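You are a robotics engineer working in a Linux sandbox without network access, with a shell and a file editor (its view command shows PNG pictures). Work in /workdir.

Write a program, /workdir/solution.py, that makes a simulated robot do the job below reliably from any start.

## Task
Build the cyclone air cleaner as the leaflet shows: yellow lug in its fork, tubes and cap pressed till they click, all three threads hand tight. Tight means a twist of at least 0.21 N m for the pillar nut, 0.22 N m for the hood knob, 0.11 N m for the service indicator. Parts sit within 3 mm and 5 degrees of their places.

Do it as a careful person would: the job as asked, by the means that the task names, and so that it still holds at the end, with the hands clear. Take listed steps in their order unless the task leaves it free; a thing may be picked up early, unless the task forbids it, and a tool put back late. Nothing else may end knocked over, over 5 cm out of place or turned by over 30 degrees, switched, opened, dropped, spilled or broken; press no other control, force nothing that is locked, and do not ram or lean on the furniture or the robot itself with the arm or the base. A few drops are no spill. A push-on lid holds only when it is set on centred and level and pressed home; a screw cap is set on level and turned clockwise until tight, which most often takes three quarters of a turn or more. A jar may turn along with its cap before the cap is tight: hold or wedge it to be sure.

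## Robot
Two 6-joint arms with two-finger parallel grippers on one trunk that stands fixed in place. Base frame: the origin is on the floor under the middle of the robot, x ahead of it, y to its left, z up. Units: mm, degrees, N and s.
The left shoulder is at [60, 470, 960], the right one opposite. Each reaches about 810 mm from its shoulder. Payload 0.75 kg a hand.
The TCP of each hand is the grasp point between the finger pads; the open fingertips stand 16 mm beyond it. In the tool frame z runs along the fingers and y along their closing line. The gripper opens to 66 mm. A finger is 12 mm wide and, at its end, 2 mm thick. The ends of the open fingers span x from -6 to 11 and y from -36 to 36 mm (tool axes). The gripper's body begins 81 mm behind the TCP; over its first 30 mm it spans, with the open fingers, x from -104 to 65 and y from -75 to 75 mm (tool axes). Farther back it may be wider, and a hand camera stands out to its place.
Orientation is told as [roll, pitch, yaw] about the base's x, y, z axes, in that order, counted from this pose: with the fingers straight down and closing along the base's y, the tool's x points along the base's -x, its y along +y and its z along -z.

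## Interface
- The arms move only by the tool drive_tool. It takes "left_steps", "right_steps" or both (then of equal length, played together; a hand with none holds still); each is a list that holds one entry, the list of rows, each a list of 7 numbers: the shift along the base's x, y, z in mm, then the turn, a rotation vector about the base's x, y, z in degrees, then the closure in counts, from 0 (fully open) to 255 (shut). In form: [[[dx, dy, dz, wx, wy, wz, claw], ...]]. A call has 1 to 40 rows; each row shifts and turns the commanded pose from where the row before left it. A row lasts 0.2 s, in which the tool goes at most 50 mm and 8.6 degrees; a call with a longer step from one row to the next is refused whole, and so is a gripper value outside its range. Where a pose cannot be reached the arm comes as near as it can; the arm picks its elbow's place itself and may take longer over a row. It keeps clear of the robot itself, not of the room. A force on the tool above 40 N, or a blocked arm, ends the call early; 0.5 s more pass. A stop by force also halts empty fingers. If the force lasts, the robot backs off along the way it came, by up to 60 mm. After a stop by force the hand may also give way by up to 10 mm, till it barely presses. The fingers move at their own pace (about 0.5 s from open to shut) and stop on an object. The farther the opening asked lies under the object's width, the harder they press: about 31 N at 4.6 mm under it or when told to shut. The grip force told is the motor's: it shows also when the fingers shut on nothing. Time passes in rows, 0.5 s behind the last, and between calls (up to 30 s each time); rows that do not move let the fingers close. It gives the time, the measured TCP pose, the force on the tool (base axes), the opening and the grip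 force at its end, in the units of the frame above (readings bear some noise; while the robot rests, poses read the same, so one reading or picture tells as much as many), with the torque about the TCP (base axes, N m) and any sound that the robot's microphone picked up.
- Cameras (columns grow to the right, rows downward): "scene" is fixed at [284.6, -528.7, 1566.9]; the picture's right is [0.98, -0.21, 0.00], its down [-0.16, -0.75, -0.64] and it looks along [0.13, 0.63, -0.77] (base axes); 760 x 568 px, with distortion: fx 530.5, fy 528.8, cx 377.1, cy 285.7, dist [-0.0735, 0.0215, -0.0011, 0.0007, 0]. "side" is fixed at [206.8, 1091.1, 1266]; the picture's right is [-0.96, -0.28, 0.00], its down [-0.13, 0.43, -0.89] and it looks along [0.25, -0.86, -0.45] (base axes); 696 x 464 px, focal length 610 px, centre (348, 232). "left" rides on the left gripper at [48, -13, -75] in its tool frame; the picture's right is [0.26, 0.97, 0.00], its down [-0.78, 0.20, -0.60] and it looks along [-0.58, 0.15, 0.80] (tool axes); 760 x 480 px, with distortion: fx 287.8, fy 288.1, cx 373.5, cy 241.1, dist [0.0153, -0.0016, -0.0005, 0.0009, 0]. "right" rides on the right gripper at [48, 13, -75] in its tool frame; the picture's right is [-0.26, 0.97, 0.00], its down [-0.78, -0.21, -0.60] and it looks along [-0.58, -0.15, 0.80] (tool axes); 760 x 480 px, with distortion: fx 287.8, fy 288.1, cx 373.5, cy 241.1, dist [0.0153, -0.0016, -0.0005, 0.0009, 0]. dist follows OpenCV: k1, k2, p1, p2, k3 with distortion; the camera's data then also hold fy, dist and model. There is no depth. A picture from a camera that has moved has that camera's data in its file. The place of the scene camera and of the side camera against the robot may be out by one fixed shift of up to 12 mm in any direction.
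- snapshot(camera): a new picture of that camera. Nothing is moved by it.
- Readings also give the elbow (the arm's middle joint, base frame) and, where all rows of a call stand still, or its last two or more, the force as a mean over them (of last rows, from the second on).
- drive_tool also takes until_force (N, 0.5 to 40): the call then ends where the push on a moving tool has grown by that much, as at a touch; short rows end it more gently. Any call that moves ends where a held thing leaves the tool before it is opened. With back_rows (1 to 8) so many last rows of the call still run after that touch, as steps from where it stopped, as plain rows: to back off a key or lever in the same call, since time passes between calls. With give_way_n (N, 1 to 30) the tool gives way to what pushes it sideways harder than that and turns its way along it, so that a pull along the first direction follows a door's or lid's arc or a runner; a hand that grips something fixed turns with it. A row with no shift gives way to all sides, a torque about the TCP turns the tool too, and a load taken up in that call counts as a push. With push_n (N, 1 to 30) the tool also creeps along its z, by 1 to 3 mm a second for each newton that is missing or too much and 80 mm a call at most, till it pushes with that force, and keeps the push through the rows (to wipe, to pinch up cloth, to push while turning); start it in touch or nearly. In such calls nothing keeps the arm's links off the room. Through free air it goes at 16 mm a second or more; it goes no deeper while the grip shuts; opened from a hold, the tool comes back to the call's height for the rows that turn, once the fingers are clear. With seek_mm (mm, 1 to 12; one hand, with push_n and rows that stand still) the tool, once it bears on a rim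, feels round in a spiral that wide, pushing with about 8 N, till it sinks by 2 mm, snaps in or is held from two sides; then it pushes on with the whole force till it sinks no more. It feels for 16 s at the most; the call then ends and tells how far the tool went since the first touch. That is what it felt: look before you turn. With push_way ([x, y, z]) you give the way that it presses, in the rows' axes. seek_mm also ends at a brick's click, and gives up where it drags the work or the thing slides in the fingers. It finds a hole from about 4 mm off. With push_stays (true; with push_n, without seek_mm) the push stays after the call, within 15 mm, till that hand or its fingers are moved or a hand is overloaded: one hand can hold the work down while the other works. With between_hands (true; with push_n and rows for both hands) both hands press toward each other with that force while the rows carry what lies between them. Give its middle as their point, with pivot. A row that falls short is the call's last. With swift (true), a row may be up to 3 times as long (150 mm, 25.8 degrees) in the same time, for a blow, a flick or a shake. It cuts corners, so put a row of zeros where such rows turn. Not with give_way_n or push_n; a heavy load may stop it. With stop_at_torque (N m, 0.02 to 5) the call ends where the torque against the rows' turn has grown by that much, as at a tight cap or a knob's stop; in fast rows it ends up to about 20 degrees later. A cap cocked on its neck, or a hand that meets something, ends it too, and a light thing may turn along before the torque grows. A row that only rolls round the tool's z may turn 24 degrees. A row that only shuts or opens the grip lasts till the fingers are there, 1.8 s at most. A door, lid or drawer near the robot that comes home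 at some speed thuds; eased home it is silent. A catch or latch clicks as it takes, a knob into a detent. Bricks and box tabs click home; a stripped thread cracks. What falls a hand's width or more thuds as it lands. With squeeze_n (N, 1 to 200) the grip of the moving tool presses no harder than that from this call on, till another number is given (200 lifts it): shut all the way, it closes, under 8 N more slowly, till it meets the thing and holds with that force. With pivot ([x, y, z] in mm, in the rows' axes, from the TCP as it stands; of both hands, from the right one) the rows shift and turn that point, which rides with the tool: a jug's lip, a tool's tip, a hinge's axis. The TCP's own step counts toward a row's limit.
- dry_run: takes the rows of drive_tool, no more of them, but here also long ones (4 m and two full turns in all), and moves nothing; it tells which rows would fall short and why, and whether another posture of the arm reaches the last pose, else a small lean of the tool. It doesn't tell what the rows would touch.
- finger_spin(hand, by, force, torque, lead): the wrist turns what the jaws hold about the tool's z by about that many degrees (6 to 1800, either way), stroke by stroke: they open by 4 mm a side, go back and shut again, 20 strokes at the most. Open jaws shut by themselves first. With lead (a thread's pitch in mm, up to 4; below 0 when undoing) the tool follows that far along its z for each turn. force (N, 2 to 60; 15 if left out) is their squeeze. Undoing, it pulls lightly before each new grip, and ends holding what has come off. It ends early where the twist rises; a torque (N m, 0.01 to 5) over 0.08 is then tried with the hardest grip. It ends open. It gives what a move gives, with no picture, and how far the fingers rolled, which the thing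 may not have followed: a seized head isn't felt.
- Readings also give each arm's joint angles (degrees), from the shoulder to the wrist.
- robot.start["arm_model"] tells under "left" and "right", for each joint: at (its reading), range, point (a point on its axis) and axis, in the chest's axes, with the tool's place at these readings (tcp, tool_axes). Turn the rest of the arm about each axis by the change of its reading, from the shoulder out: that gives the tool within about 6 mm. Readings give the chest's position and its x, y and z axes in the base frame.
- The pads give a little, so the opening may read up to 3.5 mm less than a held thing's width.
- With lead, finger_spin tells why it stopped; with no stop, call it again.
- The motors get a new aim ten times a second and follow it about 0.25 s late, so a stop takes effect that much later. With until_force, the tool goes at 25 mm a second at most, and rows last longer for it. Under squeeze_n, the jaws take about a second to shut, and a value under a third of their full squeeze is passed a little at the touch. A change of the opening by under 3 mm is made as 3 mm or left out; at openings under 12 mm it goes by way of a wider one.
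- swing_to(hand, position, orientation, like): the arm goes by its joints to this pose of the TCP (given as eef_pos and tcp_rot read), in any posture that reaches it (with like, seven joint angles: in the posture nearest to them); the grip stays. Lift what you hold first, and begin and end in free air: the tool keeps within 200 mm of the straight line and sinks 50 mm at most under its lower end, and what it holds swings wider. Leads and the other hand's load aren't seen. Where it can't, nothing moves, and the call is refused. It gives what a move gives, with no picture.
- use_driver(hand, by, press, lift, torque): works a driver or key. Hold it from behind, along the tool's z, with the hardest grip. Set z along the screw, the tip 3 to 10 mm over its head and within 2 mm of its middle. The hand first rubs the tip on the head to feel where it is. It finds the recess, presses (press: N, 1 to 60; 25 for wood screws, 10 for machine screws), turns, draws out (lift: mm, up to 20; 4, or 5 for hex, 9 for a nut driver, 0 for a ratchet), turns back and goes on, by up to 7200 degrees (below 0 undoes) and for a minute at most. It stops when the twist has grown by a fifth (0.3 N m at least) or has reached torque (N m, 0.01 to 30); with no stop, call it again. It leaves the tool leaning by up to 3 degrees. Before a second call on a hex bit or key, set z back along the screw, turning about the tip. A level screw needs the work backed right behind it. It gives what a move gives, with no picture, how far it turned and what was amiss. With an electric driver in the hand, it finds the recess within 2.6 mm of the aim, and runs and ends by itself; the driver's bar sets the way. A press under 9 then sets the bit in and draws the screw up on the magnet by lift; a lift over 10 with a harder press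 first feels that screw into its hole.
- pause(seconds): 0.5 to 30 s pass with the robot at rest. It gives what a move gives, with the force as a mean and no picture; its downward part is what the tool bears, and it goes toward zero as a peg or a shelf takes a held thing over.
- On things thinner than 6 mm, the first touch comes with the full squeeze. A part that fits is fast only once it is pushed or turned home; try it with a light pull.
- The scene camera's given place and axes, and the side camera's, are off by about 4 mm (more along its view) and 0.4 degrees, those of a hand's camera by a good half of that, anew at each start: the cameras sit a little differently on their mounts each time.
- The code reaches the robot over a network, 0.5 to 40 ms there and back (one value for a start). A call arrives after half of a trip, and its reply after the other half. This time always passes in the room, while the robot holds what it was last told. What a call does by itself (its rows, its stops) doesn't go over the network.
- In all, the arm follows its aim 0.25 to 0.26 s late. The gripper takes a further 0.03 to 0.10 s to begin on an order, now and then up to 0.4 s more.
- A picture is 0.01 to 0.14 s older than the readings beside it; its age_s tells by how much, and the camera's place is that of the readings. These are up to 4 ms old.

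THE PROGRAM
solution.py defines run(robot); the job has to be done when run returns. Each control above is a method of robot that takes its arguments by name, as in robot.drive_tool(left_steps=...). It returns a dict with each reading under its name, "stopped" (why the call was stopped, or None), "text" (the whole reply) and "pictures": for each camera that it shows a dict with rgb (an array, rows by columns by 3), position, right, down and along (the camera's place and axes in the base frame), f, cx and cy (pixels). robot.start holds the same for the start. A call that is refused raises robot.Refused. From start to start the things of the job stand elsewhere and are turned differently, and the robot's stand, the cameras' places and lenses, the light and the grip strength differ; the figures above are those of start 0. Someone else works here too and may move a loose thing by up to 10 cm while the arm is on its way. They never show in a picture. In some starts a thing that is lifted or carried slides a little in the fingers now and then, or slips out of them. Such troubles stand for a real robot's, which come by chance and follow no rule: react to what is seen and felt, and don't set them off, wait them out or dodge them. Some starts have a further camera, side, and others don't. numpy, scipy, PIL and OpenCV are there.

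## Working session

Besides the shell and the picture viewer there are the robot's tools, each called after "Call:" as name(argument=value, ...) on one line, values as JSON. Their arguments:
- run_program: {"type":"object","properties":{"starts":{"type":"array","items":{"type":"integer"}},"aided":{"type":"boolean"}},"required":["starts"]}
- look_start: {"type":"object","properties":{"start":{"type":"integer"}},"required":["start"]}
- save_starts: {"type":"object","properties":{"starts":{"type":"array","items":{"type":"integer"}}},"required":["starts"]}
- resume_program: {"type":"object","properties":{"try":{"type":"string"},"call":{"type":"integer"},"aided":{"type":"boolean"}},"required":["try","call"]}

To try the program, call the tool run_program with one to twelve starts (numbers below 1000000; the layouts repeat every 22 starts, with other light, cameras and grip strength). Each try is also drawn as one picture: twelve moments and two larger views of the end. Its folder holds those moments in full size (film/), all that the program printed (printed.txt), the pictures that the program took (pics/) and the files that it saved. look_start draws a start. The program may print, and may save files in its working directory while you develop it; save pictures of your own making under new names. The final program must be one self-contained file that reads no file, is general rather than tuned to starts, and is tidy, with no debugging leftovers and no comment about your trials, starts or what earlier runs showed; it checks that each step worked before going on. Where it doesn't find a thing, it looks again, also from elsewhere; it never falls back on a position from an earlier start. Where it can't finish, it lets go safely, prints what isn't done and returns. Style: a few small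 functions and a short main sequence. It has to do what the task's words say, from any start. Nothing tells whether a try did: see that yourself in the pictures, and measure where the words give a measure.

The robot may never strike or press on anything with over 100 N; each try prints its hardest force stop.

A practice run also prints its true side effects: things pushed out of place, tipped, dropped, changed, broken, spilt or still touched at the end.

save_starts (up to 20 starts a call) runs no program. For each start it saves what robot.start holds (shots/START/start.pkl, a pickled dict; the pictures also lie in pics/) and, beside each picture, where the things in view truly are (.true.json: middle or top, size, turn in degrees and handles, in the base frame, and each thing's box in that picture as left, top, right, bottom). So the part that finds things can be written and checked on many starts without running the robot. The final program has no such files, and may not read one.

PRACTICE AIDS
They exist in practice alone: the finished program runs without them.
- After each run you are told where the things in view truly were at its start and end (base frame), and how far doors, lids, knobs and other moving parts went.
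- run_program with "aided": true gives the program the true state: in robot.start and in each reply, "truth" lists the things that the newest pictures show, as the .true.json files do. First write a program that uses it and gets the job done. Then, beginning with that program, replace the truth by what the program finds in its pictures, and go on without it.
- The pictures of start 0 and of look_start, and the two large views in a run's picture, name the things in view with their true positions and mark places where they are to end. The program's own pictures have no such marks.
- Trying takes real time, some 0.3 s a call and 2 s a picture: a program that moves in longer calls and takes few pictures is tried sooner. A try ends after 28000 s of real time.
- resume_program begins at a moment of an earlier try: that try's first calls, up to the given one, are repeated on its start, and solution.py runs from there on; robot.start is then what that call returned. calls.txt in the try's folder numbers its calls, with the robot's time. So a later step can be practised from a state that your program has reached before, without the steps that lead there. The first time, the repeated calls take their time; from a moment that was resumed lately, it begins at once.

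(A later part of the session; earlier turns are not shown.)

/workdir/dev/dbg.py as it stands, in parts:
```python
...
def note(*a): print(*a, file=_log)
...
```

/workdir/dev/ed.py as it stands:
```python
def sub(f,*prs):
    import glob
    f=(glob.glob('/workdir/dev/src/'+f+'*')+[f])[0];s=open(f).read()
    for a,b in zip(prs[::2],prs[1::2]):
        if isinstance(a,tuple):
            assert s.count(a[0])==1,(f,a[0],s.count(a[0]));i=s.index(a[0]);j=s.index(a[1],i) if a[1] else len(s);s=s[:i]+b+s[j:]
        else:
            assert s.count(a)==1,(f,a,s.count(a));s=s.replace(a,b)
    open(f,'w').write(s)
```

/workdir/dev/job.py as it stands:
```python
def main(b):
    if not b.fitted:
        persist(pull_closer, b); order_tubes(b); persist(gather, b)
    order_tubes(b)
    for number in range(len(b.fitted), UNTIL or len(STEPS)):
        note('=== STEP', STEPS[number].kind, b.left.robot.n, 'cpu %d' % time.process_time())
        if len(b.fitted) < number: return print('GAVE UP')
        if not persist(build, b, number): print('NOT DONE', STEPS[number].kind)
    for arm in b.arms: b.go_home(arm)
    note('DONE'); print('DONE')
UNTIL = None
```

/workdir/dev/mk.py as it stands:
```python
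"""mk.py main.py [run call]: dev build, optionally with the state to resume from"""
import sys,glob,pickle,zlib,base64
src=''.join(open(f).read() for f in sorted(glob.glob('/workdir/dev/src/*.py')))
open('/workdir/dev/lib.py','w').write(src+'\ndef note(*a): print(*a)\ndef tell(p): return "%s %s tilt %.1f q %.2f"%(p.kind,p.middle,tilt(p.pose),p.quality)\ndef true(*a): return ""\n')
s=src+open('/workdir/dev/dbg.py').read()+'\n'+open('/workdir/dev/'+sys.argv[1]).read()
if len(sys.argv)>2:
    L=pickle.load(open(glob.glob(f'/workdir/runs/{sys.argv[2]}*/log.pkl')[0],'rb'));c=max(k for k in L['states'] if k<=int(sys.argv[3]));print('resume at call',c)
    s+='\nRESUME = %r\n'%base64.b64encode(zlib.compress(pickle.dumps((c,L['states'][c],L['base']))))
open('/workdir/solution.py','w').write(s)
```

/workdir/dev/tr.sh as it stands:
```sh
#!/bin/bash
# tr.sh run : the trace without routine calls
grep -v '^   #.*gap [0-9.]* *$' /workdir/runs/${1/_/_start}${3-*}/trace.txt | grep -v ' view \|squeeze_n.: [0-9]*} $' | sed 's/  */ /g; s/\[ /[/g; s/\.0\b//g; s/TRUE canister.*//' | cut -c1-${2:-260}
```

```bash
cd /workdir/dev; cat dbg.py; cp /workdir/solution.py final_v2_check.py; cmp final_v2_check.py final_v2.py && rm final_v2_check.py
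```

```text
# ---- development aids (not part of the final program)
import pickle, time, traceback
np.set_printoptions(precision=1, suppress=True, linewidth=200)
VIEWS = []; TRUTH = {}
NAMES = {'cleaner canister':'canister','cyclone head':'head','hood knob':'knob','pillar nut':'nut','rain hood':'hood','sealing washer':'washer','service indicator':'indicator','swirl tube':'tube','transit cap':'cap'}
_log = open('trace.txt', 'w', buffering=1)
TEXTS = open('texts.txt', 'w', buffering=1)
def note(*a): print(*a, file=_log)
class Spy:
    STD = ('eef_pos','tcp_rot','wrist_force','moment','finger_gap','grasp_force','joint angles','elbow','mean force','z of')
    def __init__(s, robot): s.r = robot; s.start = robot.start; s.Refused = robot.Refused; s.n = CALL0; s.bench = None
    def __getattr__(s, name):
        def call(**k):
            if s.bench and name == 'swing_to' and hasattr(s.bench, 'skyline'): STATES[s.n] = state(s.bench)
            s.n += 1
            try: r = getattr(s.r, name)(**k)
            except s.Refused as e: note('#%d' % s.n, name, 'REFUSED', e); raise
            if name == 'snapshot':
                s.truth = r.get('truth'); return r
            h = k.get('hand') or ('left' if 'left_steps' in k else 'right' if 'right_steps' in k else None)
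            ex = {a: b for a, b in r.items() if b is not None and not a.endswith(s.STD) and a not in ('text','time','pictures','truth','chest position','chest axes','stops so far')}
            if h or ex:
                h = h or 'left'; o = {a: b for a, b in k.items() if not a.endswith('steps') and a not in ('hand','position','orientation','like')}
                rows = np.array(k.get(h + '_steps', [[[0] * 7]])[0])
                note('   #%d %.0fs %s %s' % (s.n, r['time'], name[:5], h[0]), *([len(rows), rows[:, :3].sum(0)] if name == 'drive_tool' else []), 'p', np.array(r[h + '_eef_pos']), 'F', np.array(r.get(h + '_mean force', r[h + '_wrist_force'])).round(), 'Mz', r[h + '_moment'][2], 'gap', r[h + '_finger_gap'], o or '', ex or '')
            if ex or name == 'finger_spin': TEXTS.write('#%d %s\n\n' % (s.n, r['text']))
            return r
        return call
STATES = {}; CALL0 = 0
def state(b):
    return pickle.dumps(dict(arms=[{k: v for k, v in a.__dict__.items() if k not in ('robot', 'reply', 'held')} | {'held': b.parts.index(a.held) if a.held else None} for a in b.arms],
        parts=[p.__dict__ for p in b.parts], fitted=[b.parts.index(p) for p in b.fitted], level=b.level))
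def restore(b, st, base, live=True):
    st = pickle.loads(st); b.parts = [Part(p['kind'], p['pose']) for p in st['parts']]
    for p, d in zip(b.parts, st['parts']): p.__dict__.update(d)
    b.fitted = [b.parts[i] for i in st['fitted']]; b.level = st['level']
    for a, d in zip(b.arms, st['arms']):
        a.__dict__.update(d); a.held = None if d['held'] is None else b.parts[d['held']]
    b.chart = Chart.__new__(Chart); b.chart.__dict__.update(base['chart']); b.chart.views = []; b.skyline = base['skyline']; b.area = base['area']
_vi = View.__init__
def _view(self, arm, picture):
    _vi(self, arm, picture); self.n = len(VIEWS)
    VIEWS.append(dict(name=arm.name, read=arm.read, gap=arm.gap, error=arm.error, call=arm.robot.n, truth=arm.robot.truth, state=state(arm.robot.bench) if hasattr(arm.robot.bench, 'skyline') else None,
        pic=dict(picture, rgb=cv2.imencode('.jpg', picture['rgb'], [cv2.IMWRITE_JPEG_QUALITY, 97, cv2.IMWRITE_JPEG_SAMPLING_FACTOR, cv2.IMWRITE_JPEG_SAMPLING_FACTOR_444])[1])))
    note('   #%d view %d' % (arm.robot.n, self.n))
View.__init__ = _view
def true(kind, near=None):
    T = [t for t in VIEWS[-1]['truth'] or [] if NAMES.get(t['name'], t['name']) == kind]
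    if T:
        t = min(T, key=lambda t: norm(np.array(t['centre']) - (0 if near is None else near))); return 'TRUE %s %s yaw %s tilt %s' % (kind, t['centre'], t['yaw'], t['tilt']) + ''.join(' %s=%s' % kv for kv in t.items() if kv[0] not in ('name','centre','size','yaw','tilt','foot_top_z','box'))
    return ''
def tell(p): return '%s %s tilt %.1f yaw %.1f q %.2f' % (p.kind, p.middle, tilt(p.pose), bearing(p.pose[:, 0]), p.quality)
def dump(b):
    base = dict(chart={k: v for k, v in b.chart.__dict__.items() if k in ('level', 'low', 'cells', 'bare', 'bench')}, skyline=b.skyline, area=b.area) if hasattr(b, 'skyline') else None
    pickle.dump(dict(views=VIEWS, states=STATES, base=base), open('log.pkl', 'wb'))
RESUME = None
def start(robot):
    global CALL0
    if RESUME:
        import base64, zlib
        CALL0, st, base = pickle.loads(zlib.decompress(base64.b64decode(RESUME)))
    spy = Spy(robot); b = spy.bench = Bench(spy)
    if RESUME: restore(b, st, base)
    else:
        b.survey(); note('level %.1f' % b.level, *[a.error for a in b.arms])
        for p in b.parts: note(tell(p))
    return b
def run(robot):
    b = start(robot)
    try: main(b)
    except Exception: note(traceback.format_exc()); print(traceback.format_exc()[-600:])
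    dump(b)
```

```bash
cd /workdir/dev; export OMP_NUM_THREADS=1 OPENBLAS_NUM_THREADS=1; python - <<'E'
from ed import sub
sub('/workdir/dev/dbg.py', "            if ex or name == 'finger_spin'", """            arm = s.bench and h and getattr(s.bench, h)
            if arm and arm.held and arm.held.kind == 'hood' and name != 'pause' and norm(np.array(r[h + '_eef_pos']) - getattr(s, 'lastp', 0)) > 15:
                s.lastp = np.array(r[h + '_eef_pos']); s.n += 1
                note('   WATCH', s.n, name, s.lastp, [(t['centre'], t['tilt']) for t in s.r.snapshot(camera=h).get('truth') or [] if t['name'] == 'rain hood'])
            if ex or name == 'finger_spin'""")
E
python mk.py job.py
```

```text
(no output)
```

Call:
run_program(starts=[135,137,136,138], aided=true)

```text
start 135: the program ran to its end; ended at 1281 s after 1065 calls; force stops 1, the hardest at 40 N; side effects: cy hood is still touched; picture: runs/054_start135/film.png
truly, at the start (base frame, mm): cleaner canister middle [621.0, 195.0, 794.0], turned -88.0 degrees; safety element middle [453.0, 316.0, 769.0], turned -60.0 degrees; main element middle [441.0, 619.0, 782.0], turned 173.0 degrees; sealing washer middle [446.0, -90.0, 760.0], turned -74.0 degrees; cyclone head middle [636.0, 464.0, 786.0], turned 85.0 degrees; rain hood middle [665.0, -65.0, 758.0], turned -90.0 degrees; pillar nut middle [502.0, -293.0, 751.0], turned 2.0 degrees; hood knob middle [580.0, -301.0, 751.0], turned 72.0 degrees; service indicator middle [497.0, -153.0, 773.0], turned -13.0 degrees; transit cap middle [659.0, -220.0, 747.0], turned 31.0 degrees; swirl tube middle [374.0, 18.0, 752.0], turned -142.0 degrees; swirl tube middle [434.0, 189.0, 752.0], turned -104.0 degrees; swirl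 tube middle [422.0, 127.0, 752.0], turned 45.0 degrees; swirl tube middle [369.0, 86.0, 752.0], turned 67.0 degrees; swirl tube middle [582.0, -5.0, 752.0], turned -5.0 degrees; swirl tube middle [479.0, 134.0, 753.0], turned -114.0 degrees
truly, at the end (base frame, mm): cleaner canister middle [516.0, 258.0, 794.0], turned -93.0 degrees; safety element middle [519.0, 258.0, 777.0], turned -67.0 degrees; main element middle [519.0, 257.0, 790.0], turned 134.0 degrees; sealing washer middle [519.0, 258.0, 834.0], turned -80.0 degrees; cyclone head middle [514.0, 257.0, 864.0], turned -93.0 degrees; rain hood middle [665.0, -65.0, 805.0], turned -90.0 degrees; pillar nut middle [519.0, 257.0, 890.0], turned 66.0 degrees; hood knob middle [580.0, -301.0, 751.0], turned 72.0 degrees; service indicator middle [524.0, 370.0, 799.0], turned -101.0 degrees; transit cap middle [513.0, 148.0, 798.0], turned 97.0 degrees; swirl tube middle [521.0, 304.0, 877.0], turned 55.0 degrees; swirl tube middle [561.0, 278.0, 877.0], turned 100.0 degrees; swirl tube middle [477.0, 235.0, 877.0], turned -109.0 degrees; swirl tube middle [517.0, 210.0, 877.0], turned -100.0 degrees; swirl tube middle [480.0, 282.0, 877.0], turned -64.0 degrees; swirl tube middle [559.0, 231.0, 877.0], turned -91.0 degrees
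79, in send
    self.update(self.robot.drive_tool(**{self.name + "_steps": [rows[first:first + 40]]}, **options))
                ~~~~~~~~~~~~~~~~~~~~~^^^^^^^^^^^^^^^^^^^^^^^^^^^^^^^^^^^^^^^^^^^^^^^^^^^^^^^^^^^^^^^
  File "solution.py", line 1997, in call
    if arm and arm.held and arm.held.kind == 'hood' and name != 'pause' and norm(np.array(r[h + '_eef_pos']) - getattr(s, 'lastp', 0)) > 15:
                                                                                 ~~~~~~~~~~~~~~~~~~~~~~~~~~~~^~~~~~~~~~~~~~~~~~~~~~~~
TypeError: unsupported operand type(s) for -: 'float' and 'function'

start 137: the program ran to its end; ended at 1381 s after 1170 calls; force stops 1, the hardest at 40 N; side effects: cy hood is still touched; picture: runs/054_start137/film.png
truly, at the start (base frame, mm): cleaner canister middle [537.0, 150.0, 794.0], turned -90.0 degrees; safety element middle [399.0, 415.0, 769.0], turned 126.0 degrees; main element middle [377.0, 266.0, 782.0], turned -23.0 degrees; sealing washer middle [383.0, -200.0, 768.0], turned -90.0 degrees; cyclone head middle [630.0, 482.0, 786.0], turned -121.0 degrees; rain hood middle [615.0, -115.0, 758.0], turned -90.0 degrees; pillar nut middle [502.0, -223.0, 750.0], turned 49.0 degrees; hood knob middle [574.0, -314.0, 751.0], turned -13.0 degrees; service indicator middle [327.0, -305.0, 754.0], turned -14.0 degrees; transit cap middle [642.0, -255.0, 747.0], turned -50.0 degrees; swirl tube middle [653.0, 114.0, 752.0], turned 125.0 degrees; swirl tube middle [370.0, 3.0, 752.0], turned -90.0 degrees; swirl tube middle [401.0, 103.0, 752.0], turned -158.0 degrees; swirl tube middle [353.0, 67.0, 752.0], turned -13.0 degrees; swirl tube middle [423.0, 22.0, 753.0], turned -125.0 degrees; swirl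 tube middle [317.0, -51.0, 753.0], turned 16.0 degrees
truly, at the end (base frame, mm): cleaner canister middle [483.0, 323.0, 794.0], turned -98.0 degrees; safety element middle [486.0, 323.0, 777.0], turned 109.0 degrees; main element middle [487.0, 322.0, 790.0], turned -19.0 degrees; sealing washer middle [486.0, 322.0, 834.0], turned 15.0 degrees; cyclone head middle [482.0, 324.0, 864.0], turned -98.0 degrees; rain hood middle [616.0, -115.0, 810.0], turned -90.0 degrees; pillar nut middle [486.0, 323.0, 890.0], turned 87.0 degrees; hood knob middle [574.0, -314.0, 751.0], turned -13.0 degrees; service indicator middle [501.0, 435.0, 799.0], turned 42.0 degrees; transit cap middle [471.0, 214.0, 798.0], turned -77.0 degrees; swirl tube middle [493.0, 370.0, 877.0], turned 70.0 degrees; swirl tube middle [449.0, 352.0, 877.0], turned 157.0 degrees; swirl tube middle [480.0, 277.0, 877.0], turned -95.0 degrees; swirl tube middle [530.0, 341.0, 877.0], turned 95.0 degrees; swirl tube middle [524.0, 295.0, 877.0], turned -81.0 degrees; swirl tube middle [443.0, 306.0, 877.0], turned -151.0 degrees
79, in send
    self.update(self.robot.drive_tool(**{self.name + "_steps": [rows[first:first + 40]]}, **options))
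                ~~~~~~~~~~~~~~~~~~~~~^^^^^^^^^^^^^^^^^^^^^^^^^^^^^^^^^^^^^^^^^^^^^^^^^^^^^^^^^^^^^^^
  File "solution.py", line 1997, in call
    if arm and arm.held and arm.held.kind == 'hood' and name != 'pause' and norm(np.array(r[h + '_eef_pos']) - getattr(s, 'lastp', 0)) > 15:
                                                                                 ~~~~~~~~~~~~~~~~~~~~~~~~~~~~^~~~~~~~~~~~~~~~~~~~~~~~
TypeError: unsupported operand type(s) for -: 'float' and 'function'

start 136: the program ran to its end; ended at 1505 s after 1231 calls; force stops 0; side effects: cy hood is still touched; picture: runs/054_start136/film.png
truly, at the start (base frame, mm): cleaner canister middle [556.0, 197.0, 794.0], turned 135.0 degrees; safety element middle [363.0, 512.0, 769.0], turned -33.0 degrees; main element middle [427.0, 665.0, 782.0], turned -97.0 degrees; sealing washer middle [383.0, -150.0, 768.0], turned -90.0 degrees; cyclone head middle [638.0, 475.0, 786.0], turned 167.0 degrees; rain hood middle [615.0, -65.0, 758.0], turned -90.0 degrees; pillar nut middle [329.0, -300.0, 749.0], turned -92.0 degrees; hood knob middle [616.0, -298.0, 758.0], turned -88.0 degrees; service indicator middle [317.0, -160.0, 754.0], turned 178.0 degrees; transit cap middle [565.0, -291.0, 747.0], turned 11.0 degrees; swirl tube middle [512.0, -166.0, 752.0], turned -26.0 degrees; swirl tube middle [385.0, -93.0, 773.0], turned -112.0 degrees; swirl tube middle [310.0, 218.0, 752.0], turned -177.0 degrees; swirl tube middle [352.0, 278.0, 752.0], turned -115.0 degrees; swirl tube middle [315.0, 142.0, 753.0], turned 27.0 degrees; swirl tube middle [644.0, -185.0, 753.0], turned -101.0 degrees
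truly, at the end (base frame, mm): cleaner canister middle [491.0, 345.0, 794.0], turned 134.0 degrees; safety element middle [489.0, 343.0, 777.0], turned -61.0 degrees; main element middle [489.0, 343.0, 790.0], turned -145.0 degrees; sealing washer middle [489.0, 343.0, 834.0], turned 93.0 degrees; cyclone head middle [494.0, 347.0, 864.0], turned 134.0 degrees; rain hood middle [616.0, -64.0, 810.0], turned -90.0 degrees; pillar nut middle [489.0, 343.0, 890.0], turned -35.0 degrees; hood knob middle [616.0, -298.0, 758.0], turned -88.0 degrees; service indicator middle [568.0, 262.0, 799.0], turned 158.0 degrees; transit cap middle [413.0, 422.0, 798.0], turned 155.0 degrees; swirl tube middle [445.0, 332.0, 877.0], turned 135.0 degrees; swirl tube middle [536.0, 354.0, 877.0], turned 176.0 degrees; swirl tube middle [523.0, 309.0, 877.0], turned -79.0 degrees; swirl tube middle [503.0, 388.0, 877.0], turned 62.0 degrees; swirl tube middle [477.0, 298.0, 877.0], turned -139.0 degrees; swirl tube middle [458.0, 377.0, 877.0], turned 144.0 degrees
Trouble: the indicator is not under the hand.
Trouble: the indicator is not in its place.
Trouble: the indicator slipped out of the fingers.
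79, in send
    self.update(self.robot.drive_tool(**{self.name + "_steps": [rows[first:first + 40]]}, **options))
                ~~~~~~~~~~~~~~~~~~~~~^^^^^^^^^^^^^^^^^^^^^^^^^^^^^^^^^^^^^^^^^^^^^^^^^^^^^^^^^^^^^^^
  File "solution.py", line 1997, in call
    if arm and arm.held and arm.held.kind == 'hood' and name != 'pause' and norm(np.array(r[h + '_eef_pos']) - getattr(s, 'lastp', 0)) > 15:
                                                                                 ~~~~~~~~~~~~~~~~~~~~~~~~~~~~^~~~~~~~~~~~~~~~~~~~~~~~
TypeError: unsupported operand type(s) for -: 'float' and 'function'

start 138: the program ran to its end; ended at 1443 s after 1348 calls; force stops 0; side effects: cy cap is still touched; picture: runs/054_start138/film.png
truly, at the start (base frame, mm): cleaner canister middle [522.0, 196.0, 794.0], turned -74.0 degrees; safety element middle [420.0, 405.0, 769.0], turned 65.0 degrees; main element middle [434.0, 546.0, 782.0], turned 19.0 degrees; sealing washer middle [333.0, -150.0, 768.0], turned -89.0 degrees; cyclone head middle [615.0, 507.0, 786.0], turned 80.0 degrees; rain hood middle [548.0, -61.0, 758.0], turned -90.0 degrees; pillar nut middle [442.0, 58.0, 752.0], turned -69.0 degrees; hood knob middle [573.0, -243.0, 751.0], turned -20.0 degrees; service indicator middle [481.0, -263.0, 754.0], turned 74.0 degrees; transit cap middle [345.0, -316.0, 747.0], turned 135.0 degrees; swirl tube middle [279.0, -17.0, 752.0], turned -176.0 degrees; swirl tube middle [271.0, 62.0, 752.0], turned -3.0 degrees; swirl tube middle [358.0, 201.0, 752.0], turned -55.0 degrees; swirl tube middle [352.0, 287.0, 752.0], turned -99.0 degrees; swirl tube middle [375.0, 85.0, 752.0], turned -72.0 degrees; swirl tube middle [618.0, -179.0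, 753.0], turned 144.0 degrees
truly, at the end (base frame, mm): cleaner canister middle [495.0, 227.0, 794.0], turned -70.0 degrees; safety element middle [420.0, 405.0, 769.0], turned 65.0 degrees; main element middle [434.0, 546.0, 782.0], turned 19.0 degrees; sealing washer middle [333.0, -150.0, 768.0], turned -89.0 degrees; cyclone head middle [615.0, 507.0, 786.0], turned 80.0 degrees; rain hood middle [548.0, -61.0, 758.0], turned -90.0 degrees; pillar nut middle [528.0, 615.0, 751.0], turned 21.0 degrees; hood knob middle [573.0, -243.0, 751.0], turned -20.0 degrees; service indicator middle [481.0, -263.0, 754.0], turned 74.0 degrees; transit cap middle [539.0, 118.0, 816.0], turned -85.0 degrees; swirl tube middle [279.0, -17.0, 752.0], turned -176.0 degrees; swirl tube middle [271.0, 62.0, 752.0], turned -3.0 degrees; swirl tube middle [358.0, 201.0, 752.0], turned -55.0 degrees; swirl tube middle [352.0, 287.0, 752.0], turned -99.0 degrees; swirl tube middle [370.0, 88.0, 752.0], turned -76.0 degrees; swirl tube middle [618.0, -179.0, 753.0], turned 144.0 degrees
Looking: the cap slipped out of the fingers.
Trouble: the cap is not in its place.
Trouble: the cap does not go in.
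Trouble: the cap does not go in.
Trouble: the cap does not go in.
Trouble: the cap does not go in.
Trouble: the cap does not go in.
Trouble: the cap does not go in.
NOT DONE cap
GAVE UP
```

```bash
cd /workdir/dev; export OMP_NUM_THREADS=1 OPENBLAS_NUM_THREADS=1; sed -i "s/s.n = CALL0; s.bench = None/s.n = CALL0; s.bench = None; s.lastp = 0/" dbg.py; ./tr.sh 054_138 220 | sed -n '/STEP cap/,$p' | head -75; for r in 135 137 136; do ./tr.sh 054_$r | grep "STEP hood"; done; ./tr.sh 054_135 | grep -B6 -A3 "stopped" | cut -c1-250 | head -30;  ./tr.sh 054_137 | grep -B6 -A3 "stopped" | cut -c1-250 | head -30
```

```text
=== STEP cap 106 cpu 161
FETCH cap [340.8 -317.3 748. ] tilt 0 yaw -0 q 0.52 cost inf lean 0
PARK cap [340.8 -317.3 748. ] tilt 0 yaw -0 q 0.52 right cost 7.1 lean 30 skew 0 ends 0 [316. 132. 740.6] tilt 0
 hover q 0.67 [1.1 0.3 -0.7] TRUE cap [345, -316, 747] yaw 135 tilt 0
 gap 47.5 grasp off [0.7 1. 0.6 -0.1 0.1 0.1]
 inland [53.6 45. 50. ] gain 47
in hand q 0.61 0.61 [-0.6 -0. 0.1 -0. -0.2 0. ] [-0.7 -0. 0.3 -0. -0.4 0. ] cap [317.1 136.2 795.3] tilt 1.2 yaw -40.1 q 0.61 TRUE cap [316, 136, 793] yaw 95 tilt 0
 down [0.8 2.5 1.8 0.4 -0.2 0. ] [-1.3 -4.3 1.7]
FETCH cap [316.8 134.5 749.8] tilt 0.5 yaw -40 q 0.52 cost 0.6 lean 10
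 hover q 0.63 [-0.1 -0.6 -1.9] TRUE cap [316, 134, 747] yaw 95 tilt 0
 gap 47.5 grasp off [0.2 -0.2 0.5 0. 0.1 -0.1]
 inland [95. 0. 50.] gain 75
 #140 205s swing l p [512.1 122.5 886.2] F [5. -4. -0.] Mz 0.01 gap 0 {'stopped': 'stopped (left hand): the held thing left the tool; the commanded pose is now the measured one', 'stopped (left hand)': 'the held thing le
 follow canister q 0.47 [-0.3 -0.5 0. ]
SEATED? cap [534.5 118.8 810.5] tilt 0 yaw -71 q 0.03 [-0.8 -3. 12.1 0. -0. 0. ] TRUE cap [444, 123, 750] yaw 118 tilt 173
 follow canister q 0.49 [-0. -0.2 -0. ]
SEATED? cap [533.8 118.3 797.9] tilt 0 yaw -71.1 q 0.03 [-1.4 -3.2 -0.6 -0. 0. -0. ] TRUE cap [444, 123, 750] yaw 118 tilt 173
TROUBLE the cap is not in its place
SEARCH cap [444.9 121.8 751. ] tilt 7.3 yaw 0.7 q 0.48 TRUE cap [444, 123, 750] yaw 118 tilt 173
FETCH cap [444.9 121.8 751. ] tilt 7.3 yaw 0.7 q 0.48 cost 1.7 lean 10
 hover q 0.70 [0.1 0.4 0.6] TRUE cap [444, 123, 750] yaw 118 tilt 173
 gap 47.5 grasp off [0.5 1.2 -0.9 0. 0.1 -0.2]
in hand q 0.58 0.59 [-1. 0.4 -0.1 0.1 0.2 -0. ] [-1. 0.5 -0.2 0.2 0.3 -0. ] cap [538.2 118.9 849. ] tilt 0.8 yaw -61.1 q 0.58 TRUE cap [537, 121, 847] yaw 56 tilt 179
 follow canister q 0.46 [1.3 0.8 -0.3]
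 lowered [1.3 0.2 12.4 -0.1 -0.3 -0.1] wanted 8 [-0.7 1.1 9. ] 47.5
in hand q 0.63 0.63 [0.1 0.1 -0.1 0. -0.1 -0. ] [0.1 0.1 -0.2 0.1 -0.1 -0. ] cap [538.5 121.2 815.5] tilt 0.6 yaw -61.4 q 0.63 TRUE cap [538, 123, 814] yaw 56 tilt 180
 lowered [2.5 0.2 12.4 -0.2 -0.6 0.2] wanted 6 [-2.2 1.3 8. ] 47.5
in hand q 0.65 0.64 [0. -0. -0. 0. 0.1 -0. ] [0. -0. -0.1 0.1 0.2 -0. ] cap [539.3 121.6 817.8] tilt 0.5 yaw -58.7 q 0.65 TRUE cap [538, 124, 816] yaw 59 tilt 180
 lowered [1.1 -0.2 12.3 -0.1 -0.3 0.1] wanted 6 [-1.6 1.6 12.8] 47.5
in hand q 0.62 0.62 [0. 0. -0.1 0. -0. -0. ] [0.1 0. -0.1 0. 0. -0. ] cap [536.3 121.2 818.4] tilt 0.4 yaw -63.8 q 0.62 TRUE cap [535, 124, 817] yaw 54 tilt 180
 lowered [0.9 -0.6 12.4 -0.1 -0.2 -0.1] wanted 6 [-3.1 2.3 9.7] 47.5
in hand q 0.67 0.67 [0. -0. -0.1 0. 0. -0. ] [0.1 -0. -0.1 0. 0.1 -0. ] cap [538. 121.9 817.6] tilt 0.3 yaw -56.4 q 0.67 TRUE cap [537, 124, 816] yaw 62 tilt 180
 lowered [0.2 0.4 12.6 -0. -0.1 -0.2] wanted 10 [0.4 0.7 8.9] 47.5
in hand q 0.62 0.62 [0. -0. -0. 0. -0.1 -0. ] [0. -0. -0.1 0. -0.2 -0. ] cap [537.4 119.3 819. ] tilt 0.6 yaw -66.6 q 0.62 TRUE cap [537, 122, 818] yaw 52 tilt 180
 lowered [-0.1 -0.7 12.4 -0.1 -0.1 -0.1] wanted 11 [-1.6 0.8 9.2] 47.2
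in hand q 0.64 0.65 [0. -0. -0.1 -0. -0.1 -0. ] [0. -0. -0.1 -0. -0.2 0. ] cap [537.1 121.5 816.5] tilt 0.3 yaw -61.3 q 0.64 TRUE cap [536, 124, 815] yaw 57 tilt 180
 follow canister q 0.40 [-0. -0. 0.2]
 lowered [1.9 -1.1 12.4 -0.3 -0.5 -0.2] wanted 6 [0.1 0.6 12.4] 47.2
in hand q 0.65 0.65 [-0. -0. -0. 0. 0.2 -0. ] [0. -0. -0. 0. 0.3 -0. ] cap [538.1 121.1 818.4] tilt 0.5 yaw -61.4 q 0.65 TRUE cap [537, 123, 817] yaw 57 tilt 180
 lowered [2.3 -1.7 12.3 -0.3 -0.6 -0.1] wanted 6 [-0.7 0.1 13.5] 47.2
in hand q 0.64 0.64 [0. 0. -0. 0. 0.2 -0. ] [0. -0. -0. 0. 0.3 -0. ] cap [538.7 120. 817.5] tilt 0.5 yaw -58.8 q 0.64 TRUE cap [538, 122, 816] yaw 60 tilt 180
 lowered [1. -0.1 12.4 -0.1 -0.3 0.1] wanted 6 [-2.4 2.5 8.6] 47.2
in hand q 0.65 0.65 [0. -0. -0. 0. -0. -0.] [0. -0. -0. 0. -0. -0.] cap [536.6 121.3 817.6] tilt 0.3 yaw -63.5 q 0.65 TRUE cap [536, 124, 816] yaw 55 tilt 180
 lowered [1.3 -1.7 12.4 -0.3 -0.3 0.1] wanted 6 [-1.7 1.1 9.8] 47.2
in hand q 0.66 0.66 [-0. 0. 0. 0. 0.1 -0. ] [-0. 0. -0. 0. 0.2 -0. ] cap [536.9 122.6 817.8] tilt 0.4 yaw -56 q 0.66 TRUE cap [536, 125, 816] yaw 63 tilt 180
 lowered [2.2 -1.5 12.4 -0.3 -0.5 0.1] wanted 6 [-1. 1. 13.5] 47.2
in hand q 0.61 0.60 [0.1 -0. -0.1 0. 0.2 -0. ] [0.1 -0. -0.1 0. 0.3 -0. ] cap [539.3 118.1 817.2] tilt 0.6 yaw -66 q 0.61 TRUE cap [538, 120, 816] yaw 53 tilt 180
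 lowered [2.7 -1.4 12.3 -0.5 -0.7 0.2] wanted 6 [-0.7 0.5 13.3] 47.2
in hand q 0.63 0.64 [0. 0. -0. 0. 0.4 -0. ] [0.1 -0. -0.1 0. 0.6 -0. ] cap [541.3 120.1 817.7] tilt 0.6 yaw -60.7 q 0.63 TRUE cap [540, 122, 816] yaw 58 tilt 180
 lowered [2.1 -1.8 12.6 -0.2 -0.4 0. ] wanted 6 [-2. 1.7 7. ] 47.2
in hand q 0.63 0.63 [0. 0. -0. 0. 0.1 -0. ] [0. 0. -0.1 0. 0.2 -0. ] cap [536.9 117.8 816.9] tilt 0.5 yaw -63.4 q 0.63 TRUE cap [536, 120, 815] yaw 56 tilt 180
 lowered [1.3 -1.2 12.5 -0.3 -0.4 0.1] wanted 7 [-0.6 1.2 9.2] 47.2
in hand q 0.65 0.65 [0. -0. -0. 0. 0.1 -0. ] [0. -0. -0. 0. 0.2 -0. ] cap [536.2 122.1 819. ] tilt 0.6 yaw -58.6 q 0.65 TRUE cap [535, 124, 818] yaw 61 tilt 180
 lowered [2.7 -0.9 13.3 -0.3 -0.6 0.2] wanted 6 [-1.8 1.1 12.1] 47.2
in hand q 0.60 0.61 [0. -0. -0.1 0. -0. -0. ] [0. -0. -0.1 0. 0. -0. ] cap [543.7 121.6 820.6] tilt 0.9 yaw -53.3 q 0.60 TRUE cap [543, 124, 819] yaw 66 tilt 179
 lowered [2.5 -1.7 12.7 -0.5 -0.8 0.5] wanted 7 [0.2 -0.1 8.4] 47.2
in hand q 0.61 0.60 [0. 0. 0. 0. 0.4 -0. ] [0.1 -0. -0. 0. 0.6 -0. ] cap [540.6 118.1 818.4] tilt 0.5 yaw -68 q 0.61 TRUE cap [540, 120, 817] yaw 51 tilt 180
 lowered [2.7 -1.1 12.7 -0.2 -0.6 0.2] wanted 7 [-0.7 1.8 14.3] 47.2
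in hand q 0.64 0.64 [-0. 0. 0. 0. 0.2 -0. ] [0. 0. 0. 0. 0.3 -0. ] cap [536. 120.4 817.9] tilt 0.6 yaw -60.9 q 0.64 TRUE cap [535, 123, 817] yaw 58 tilt 180
 lowered [1.3 -1.1 12.5 -0.2 -0.4 0.2] wanted 7 [0.1 0. 10.9] 47.2
in hand q 0.63 0.63 [0. -0. -0. 0. 0.1 -0. ] [0.1 -0. -0.1 0. 0.2 -0. ] cap [541.3 120.4 818.8] tilt 0.4 yaw -61 q 0.63 TRUE cap [541, 123, 817] yaw 58 tilt 180
 lowered [0.3 0.1 12.4 -0. -0.1 0.3] wanted 11 [-1.9 0.6 8.9] 47.2
in hand q 0.64 0.65 [-0.1 0. 0. 0. -0.2 -0. ] [-0.1 0. 0.1 0. -0.3 -0. ] cap [536.7 125.2 817.1] tilt 0.4 yaw -60.9 q 0.64 TRUE cap [536, 127, 816] yaw 58 tilt 180
 lowered [1.3 -0.9 12.4 -0.2 -0.5 0.2] wanted 10 [2.8 -2.2 8. ] 47.2
in hand q 0.62 0.62 [0. 0. 0. 0. 0.1 -0. ] [0. -0. -0. 0. 0.2 -0. ] cap [538.4 117. 818. ] tilt 0.4 yaw -60.9 q 0.62 TRUE cap [538, 119, 816] yaw 58 tilt 180
TROUBLE the cap does not go in
in hand q 0.55 0.55 [0. 0. 0. 0. 0. -0.] [0. 0. 0. 0.1 0. -0. ] cap [500.1 443.6 789.8] tilt 0.8 yaw -90.1 q 0.55 TRUE cap [496, 446, 789] yaw 29 tilt 179
 down [1.9 0.5 1. -0.1 -0.4 -0.1] [-1.4 1.3 6.3]
SEARCH canister [499.4 226.4 795.1] tilt 0.2 yaw -71.1 q 0.56 
FETCH cap [497.8 444.6 749. ] tilt 0.4 yaw -90.1 q 0.48 cost 0.6 lean 10
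 hover q 0.63 [-0.6 1.1 -0.3] 
 gap 47.5 grasp off [-1.5 -0.2 -0.8 0.1 -0.2 0.2]
in hand q 0.60 0.58 [0.6 0.4 0.1 -0. -0.6 0. ] [0.4 0.4 0.3 -0. -1.3 0. ] cap [536.8 119.6 851.3] tilt 1.7 yaw 168.9 q 0.60 TRUE cap [536, 122, 850] yaw -72 tilt 178
 follow canister q 0.54 [0.9 0. -0.1]
 lowered [2.1 -2.2 12.3 -0.6 -0.7 -0.1] wanted 4 [-3.6 2.8 8.2] 47.5
=== STEP hood 1056 cpu 175
=== STEP hood 1159 cpu 189
=== STEP hood 1221 cpu 229
 down [0.2 0.3 2.7 0.3 -0.3 -0.1] [-2.3 -1.8 2.6]
FETCH nut [462.5 -51.2 766.9] tilt 97.2 yaw -17.2 q 0.42 cost inf lean 0
PARK nut [462.5 -51.2 766.9] tilt 97.2 yaw -17.2 q 0.42 left cost 11 lean 38 skew 0 ends 0 [460. 624. 738.3] tilt 0
 hover q 0.50 [-2.7 0.6 1. ] TRUE nut [464, -47, 769] yaw 103 tilt 97
 gap 29.1 grasp off [-0.2 1.1 0.4 -0.1 0. -0. ]
 inland [45. 0. 50.] gain 28
 #543 669s swing l p [534.8 -51.2 832.4] F [-0. 0. -1.] Mz 0.08 gap 29.1 {'stopped': 'stopped (left hand): the arm was blocked; the commanded pose is now the measured one', 'stopped (left hand)': 'the arm was blocked; the commanded pose is now the me
in hand q 0.21 0.21 [-0. 0. -0. 0.1 -0.3 0. ] [-0.2 0.1 0.2 0.1 -0.5 0.1] nut [462.6 625.2 834.5] tilt 1 yaw -99.9 q 0.21 TRUE nut [460, 628, 835] yaw 91 tilt 3
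 down [0.8 1. 1.2 -0. 0.1 0. ] [-6.2 -2.4 7.5]
FETCH nut [460.9 625.1 793.1] tilt 0.1 yaw -100 q 0.42 cost 0.4 lean 0
 hover q 0.34 [-1.2 -0.8 -0.2] TRUE nut [459, 628, 793] yaw 91 tilt 0
 gap 29 grasp off [0.4 0.8 0.2 -0.1 0.2 0.2]
 inland [45. 0. 50.] gain 34
in hand q 0.35 0.38 [-0.1 0.2 -0.3 -0.1 -0.1 0. ] [-0. 0.1 -0.9 -0.4 -1.1 -0. ] nut [513.9 250.6 947.2] tilt 1 yaw -61.2 q 0.35 TRUE nut [515, 256, 948] yaw 130 tilt 1
 follow canister q 0.53 [-0.4 -0.8 -0.2]
 #572 702s drive l 3 [0. -0. -4.] p [515.9 257.6 874.4] F [-0. -0. 3.] Mz -0.02 gap 28.8 {'stopped': 'stopped in row 3 (left hand): the force on the tool passed its limit at 40 N (the readings are from after the stop); the commanded pose is now the m
 lowered [0. -0.7 1.5 0.1 -0.1 -0.2] wanted 1 [-2.5 -0.5 -5.2] 28.8
 catch 0.1 [0.9 -0.8 -11.7]
 follow canister q 0.54 [1.2 1. -0.1]
 down [0.6 1.1 -1.3 -0. -0. 0.2] [-4.2 -0.9 3.1]
FETCH nut [484.6 529.1 793.1] tilt 0 yaw -109.8 q 0.42 cost 0.4 lean 0
 hover q 0.42 [-0.4 -0.6 0.4] TRUE nut [485, 521, 793] yaw 81 tilt 0
 gap 28.9 grasp off [-0.6 -0.6 -0.7 0.1 -0.3 0.1]
in hand q 0.41 0.40 [-0.8 -0. -0.2 -0.3 -0.1 -0. ] [-0.4 -0.1 -1.6 -0.3 0.1 -0. ] nut [476.5 325.4 932.9] tilt 1.1 yaw -51 q 0.41 TRUE nut [475, 319, 932] yaw 139 tilt 2
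 follow canister q 0.56 [-0.6 0.5 -0.3]
 #565 696s drive l 3 [-2.3 -0.6 -0.3] p [476.6 318.5 875.1] F [-1. -0. 2.] Mz 0 gap 28.9 {'stopped': 'stopped in row 3 (left hand): the force on the tool passed its limit at 40 N (the readings are from after the stop); the commanded pose is now the m
 lowered [0.9 -0.5 1.9 0.2 -0.3 -0.6] wanted 1 [1. -1.2 -1. ] 28.9
 catch 0.2 [2.7 -1.4 -9.5]
 follow canister q 0.47 [2.2 0.2 -0. ]
```

```bash
cd /workdir/dev; export OMP_NUM_THREADS=1 OPENBLAS_NUM_THREADS=1; python mk.py job.py 054_start135 1056; cat src/20_shapes*
```

```text
resume at call 1056


# ---------------------------------------------------------------- shapes of the parts

GREEN, PALE, DARK, RED, YELLOW, BLUE, BEIGE, GREY, PLEATS, HOLE, BRASS = range(11)


def drum(colour, low, high, radius, top=None, bore=0, at=(0, 0), half=(999, 999)):
    """A solid on a part's z axis: a cylinder or cone, which may be bored through or cut to a box."""
    top = top or radius
    return (*at, (low + high) / 2, *half, (high - low) / 2, (radius + top) / 2, (top - radius) / (high - low), bore, colour)


def block(colour, low, high, half, at=(0, 0), corner=0):
    return drum(colour, low, high, norm(half) - corner, at=at, half=half)


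def hole(height, radius, at, depth=8):
    return drum(HOLE, height - depth, height + 0.05, radius, at=at)


SPINS = turn("z", np.arange(0, 360, 10))
TUBE_HOLES = apply(turn("z", np.arange(0, 360, 60)), [[46, 0, 0]])[:, 0, :2]
SHAPES = {name: np.array(solids, float) for name, solids in {
    "rack": [block(PALE, 0, 18, (65, 140)), *(hole(18, 11.5, at) for at in grid((-30, 30), (6, 58, 110))),
             hole(18, 15.6, (32, -50)), hole(18, 5.5, (32, -108)),
             drum(PALE, 18, 26, 7.5, at=(-32, -50)), drum(PALE, 26, 35, 3.5, at=(-32, -50))],
    "canister": [drum(DARK, 3, 84, 70, bore=65.5), drum(GREY, 3, 7.5, 65.5), drum(GREY, 7.5, 15, 18),
                 drum(GREY, 15, 108, 4), drum(BRASS, 3, 44.5, 11, bore=6, at=(-112.5, 0)),
                 drum(DARK, 3, 61, 21, at=(110.5, 0)), hole(61, 17, (110.5, 0)), block(GREY, 0, 3, (140, 75), corner=6),
                 *(block(YELLOW, 66, 87, (2.5, 4.5), (x, -76.5)) for x in (-10.5, 10.5))],
    "head": [drum(DARK, 0, 48, 70), drum(DARK, 48, 92, 13, bore=4.5), block(YELLOW, 1, 17, (6, 5), (0, -75)),
             *(hole(48, 11, at) for at in TUBE_HOLES)],
    "main element": [drum(BEIGE, 0, 6, 52), drum(PLEATS, 6, 60, 51), drum(BEIGE, 60, 66, 52),
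                     drum(BEIGE, 66, 84, 17, bore=4.5)],
    "hood": [drum(RED, 0, 18, 82, 62), drum(RED, 18, 36, 18, bore=4.5)],
    "safety element": [drum(BLUE, 0, 5, 26), drum(GREY, 5, 53, 25.5), drum(BLUE, 53, 58, 26, bore=4.5)],
    "cap": [drum(BLUE, 0, 14.7, 24.3)],
    "nut": [drum(BRASS, 0, 18.5, 15, bore=4), drum(GREY, 18.5, 93, 3.5), drum(GREY, 93, 107, 3.9)],
    "indicator": [drum(BRASS, 0, 8.5, 4.5), drum(DARK, 8.5, 20.5, 13.5), drum(YELLOW, 20.5, 33.5, 12.7),
                  drum(RED, 33.5, 38.2, 12.7), drum(DARK, 38.2, 43.2, 13.5), drum(DARK, 43.2, 45.2, 13.5, 11.5),
                  drum(RED, 45.2, 47.2, 5)],
    "washer": [drum(RED, 0, 5, 15, bore=4.7)],
    "knob": [drum(DARK, 0, 18.5, 18), drum(DARK, 18.5, 21.5, 18, 15)],
    "tube": [drum(PALE, 0, 1.3, 9.7, 11), drum(PALE, 1.3, 12, 11), drum(PALE, 12, 46, 13.5),
             hole(46, 10.3, (0, 0)), drum(HOLE, -0.05, 8, 8.2)],
}.items()}


def outside(solids, offsets):
    """How far points, given from each solid's middle, lie outside these solids."""
    half, (radius, slope, bore) = solids[:, 3:6], solids[:, 6:9].T
    beyond, r = abs(offsets) - half, np.hypot(offsets[..., 0], offsets[..., 1])
    wall = (r - radius - slope * offsets[..., 2]) / np.hypot(1, slope)
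    return np.maximum.reduce([wall, np.where(bore > 0, bore - r, wall), *np.moveaxis(beyond, -1, 0)])


@dataclass(eq=False)
class Part:
    """A part, how well it was seen in its pose (zero if it is lost), and the tool poses that have failed to grip it."""
    kind: str
    pose: np.ndarray
    quality: float = 0.0
    misses: tuple = ()

    @property
    def solids(self):
        return SHAPES[self.kind]

    @cached_property
    def height(self):
        return (self.solids[:, 2] + self.solids[:, 5]).max()

    @cached_property
    def radius(self):
        return (norm(self.solids[:, :2], axis=1) + self.solids[:, 6] + abs(self.solids[:, 7]) * self.solids[:, 5]).max()

    @cached_property
    def size(self):
        return np.hypot(self.radius, self.height / 2)

    @property
    def middle(self):
        return self.pose[:3, 3] + self.pose[:3, 2] * self.height / 2

    @property
    def rims(self):
        return self.outline(self.middle + 500)[0]

    @property
    def lowest(self):
        return self.rims[:, 2].min()

    def distance(self, points):
        local = (points - self.pose[:3, 3]) @ self.pose[:3, :3]
        gaps, void = outside(self.solids, local[..., None, :] - self.solids[:, :3]), self.solids[:, -1] == HOLE
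        solid = gaps[..., ~void].min(-1)
        return np.maximum(solid, -gaps[..., void].min(-1)) if void.any() else solid

    def cast(self, eyes, rays):
        """How far each ray goes before it hits the part, and the colour there."""
        start = ((eyes - self.pose[:3, 3]) @ self.pose[:3, :3])[:, None] - self.solids[:, :3]
        way = (rays @ self.pose[:3, :3])[:, None] + 1e-7
        half, (radius, slope, bore, colour) = self.solids[:, 3:6], self.solids[:, 6:].T
        hits = [((-np.sign(way) * half - start) / way).max(-1)]
        for r, growth, sign in ((radius + slope * start[..., 2], slope * way[..., 2], -1), (bore, 0, 1)):
            a = (way[..., :2] ** 2).sum(-1) - growth ** 2
            b = (way * start)[..., :2].sum(-1) - r * growth
            c = (start[..., :2] ** 2).sum(-1) - r ** 2
            hits.append((sign * np.sqrt(np.maximum(b * b - a * c, 0)) - b) / a)
        hits = np.array(hits)
        hits = np.where((outside(self.solids, start + hits[..., None] * way) < 0.01) & (hits > 0), hits, np.inf).min(0)
        return hits.min(1), colour[hits.argmin(1)]

    def outline(self, eye):
        """Points on the rims and flanks of the part as seen from the eye, and the outline's direction at each."""
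        points, tangents = [], []
        eye = apply(inv(self.pose), eye)[0]
        pitch = 2 + self.size / 20
        for x, y, z, hx, hy, hz, radius, slope, bore, _ in self.solids:
            for r, dz in {(radius - slope * hz, -hz), (radius + slope * hz, hz), (bore, -hz), (bore, hz)}:
                if r > 0:
                    angle = np.linspace(0.1, 0.1 + 2 * np.pi, int(6 * r / pitch) + 9)
                    rim = np.c_[np.clip(r * np.cos(angle), -hx, hx), np.clip(r * np.sin(angle), -hy, hy), 0 * angle]
                    points.append(rim[1:] + [x, y, z + dz])
                    tangents.append(np.roll(rim[1:], -1, 0) - rim[:-1])
            sine = (radius + slope * (eye[2] - z)) / np.hypot(eye[0] - x, eye[1] - y)
            if abs(sine) < 1 and radius < hx and hz > 1.2:
                for angle in np.arctan2(eye[1] - y, eye[0] - x) + np.arccos(sine) * np.array([-1, 1]):
                    out = np.array([np.cos(angle), np.sin(angle), 0])
                    along = np.linspace(-hz, hz, int(2 * hz / pitch) + 3)[1:-1, None]
                    points.append([x, y, z] + radius * out + along * (UP + slope * out))
                    tangents.append(0 * along + UP + slope * out)
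        return apply(self.pose, np.vstack(points)), np.vstack(tangents) @ self.pose[:3, :3].T


def cast(parts, eyes, rays):
    """Distance to the first part on each ray and its colour; the bench's colour where there is none."""
    eyes, rays = np.broadcast_arrays(eyes, rays)
    depth, colour = np.full(len(rays), np.inf), np.full(len(rays), GREEN)
    for part in parts:
        k = np.flatnonzero(norm(np.cross(part.middle - eyes, rays), axis=1) < part.size)
        if len(k):
            far, shade = part.cast(eyes[k], rays[k])
            colour[k] = np.where(far < depth[k], shade, colour[k])
            depth[k] = np.minimum(far, depth[k])
    return depth, colour
```

Call:
resume_program(try="054_start135", call=1056, aided=true)

```text
start 135: the program ran to its end; ended at 1704 s after 364 calls; force stops 2, the hardest at 51 N; side effects: none; picture: runs/055_start135/film.png
truly, at the start (base frame, mm): cleaner canister middle [621.0, 195.0, 794.0], turned -88.0 degrees; safety element middle [453.0, 316.0, 769.0], turned -60.0 degrees; main element middle [441.0, 619.0, 782.0], turned 173.0 degrees; sealing washer middle [446.0, -90.0, 760.0], turned -74.0 degrees; cyclone head middle [636.0, 464.0, 786.0], turned 85.0 degrees; rain hood middle [665.0, -65.0, 758.0], turned -90.0 degrees; pillar nut middle [502.0, -293.0, 751.0], turned 2.0 degrees; hood knob middle [580.0, -301.0, 751.0], turned 72.0 degrees; service indicator middle [497.0, -153.0, 773.0], turned -13.0 degrees; transit cap middle [659.0, -220.0, 747.0], turned 31.0 degrees; swirl tube middle [374.0, 18.0, 752.0], turned -142.0 degrees; swirl tube middle [434.0, 189.0, 752.0], turned -104.0 degrees; swirl tube middle [422.0, 127.0, 752.0], turned 45.0 degrees; swirl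 tube middle [369.0, 86.0, 752.0], turned 67.0 degrees; swirl tube middle [582.0, -5.0, 752.0], turned -5.0 degrees; swirl tube middle [479.0, 134.0, 753.0], turned -114.0 degrees
truly, at the end (base frame, mm): cleaner canister middle [491.0, 301.0, 794.0], turned -95.0 degrees; safety element middle [494.0, 300.0, 777.0], turned -69.0 degrees; main element middle [495.0, 300.0, 790.0], turned 132.0 degrees; sealing washer middle [495.0, 301.0, 834.0], turned -81.0 degrees; cyclone head middle [488.0, 302.0, 864.0], turned -95.0 degrees; rain hood middle [494.0, 301.0, 914.0], turned 32.0 degrees; pillar nut middle [494.0, 301.0, 890.0], turned 64.0 degrees; hood knob middle [494.0, 301.0, 943.0], turned 151.0 degrees; service indicator middle [503.0, 413.0, 799.0], turned -103.0 degrees; transit cap middle [485.0, 191.0, 798.0], turned 95.0 degrees; swirl tube middle [497.0, 348.0, 877.0], turned 53.0 degrees; swirl tube middle [536.0, 321.0, 877.0], turned 98.0 degrees; swirl tube middle [451.0, 281.0, 877.0], turned -112.0 degrees; swirl tube middle [489.0, 254.0, 877.0], turned -103.0 degrees; swirl tube middle [455.0, 328.0, 878.0], turned -64.0 degrees; swirl tube middle [532.0, 274.0, 877.0], turned -94.0 degrees
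Trouble: the hood has shifted in the fingers.
DONE
```

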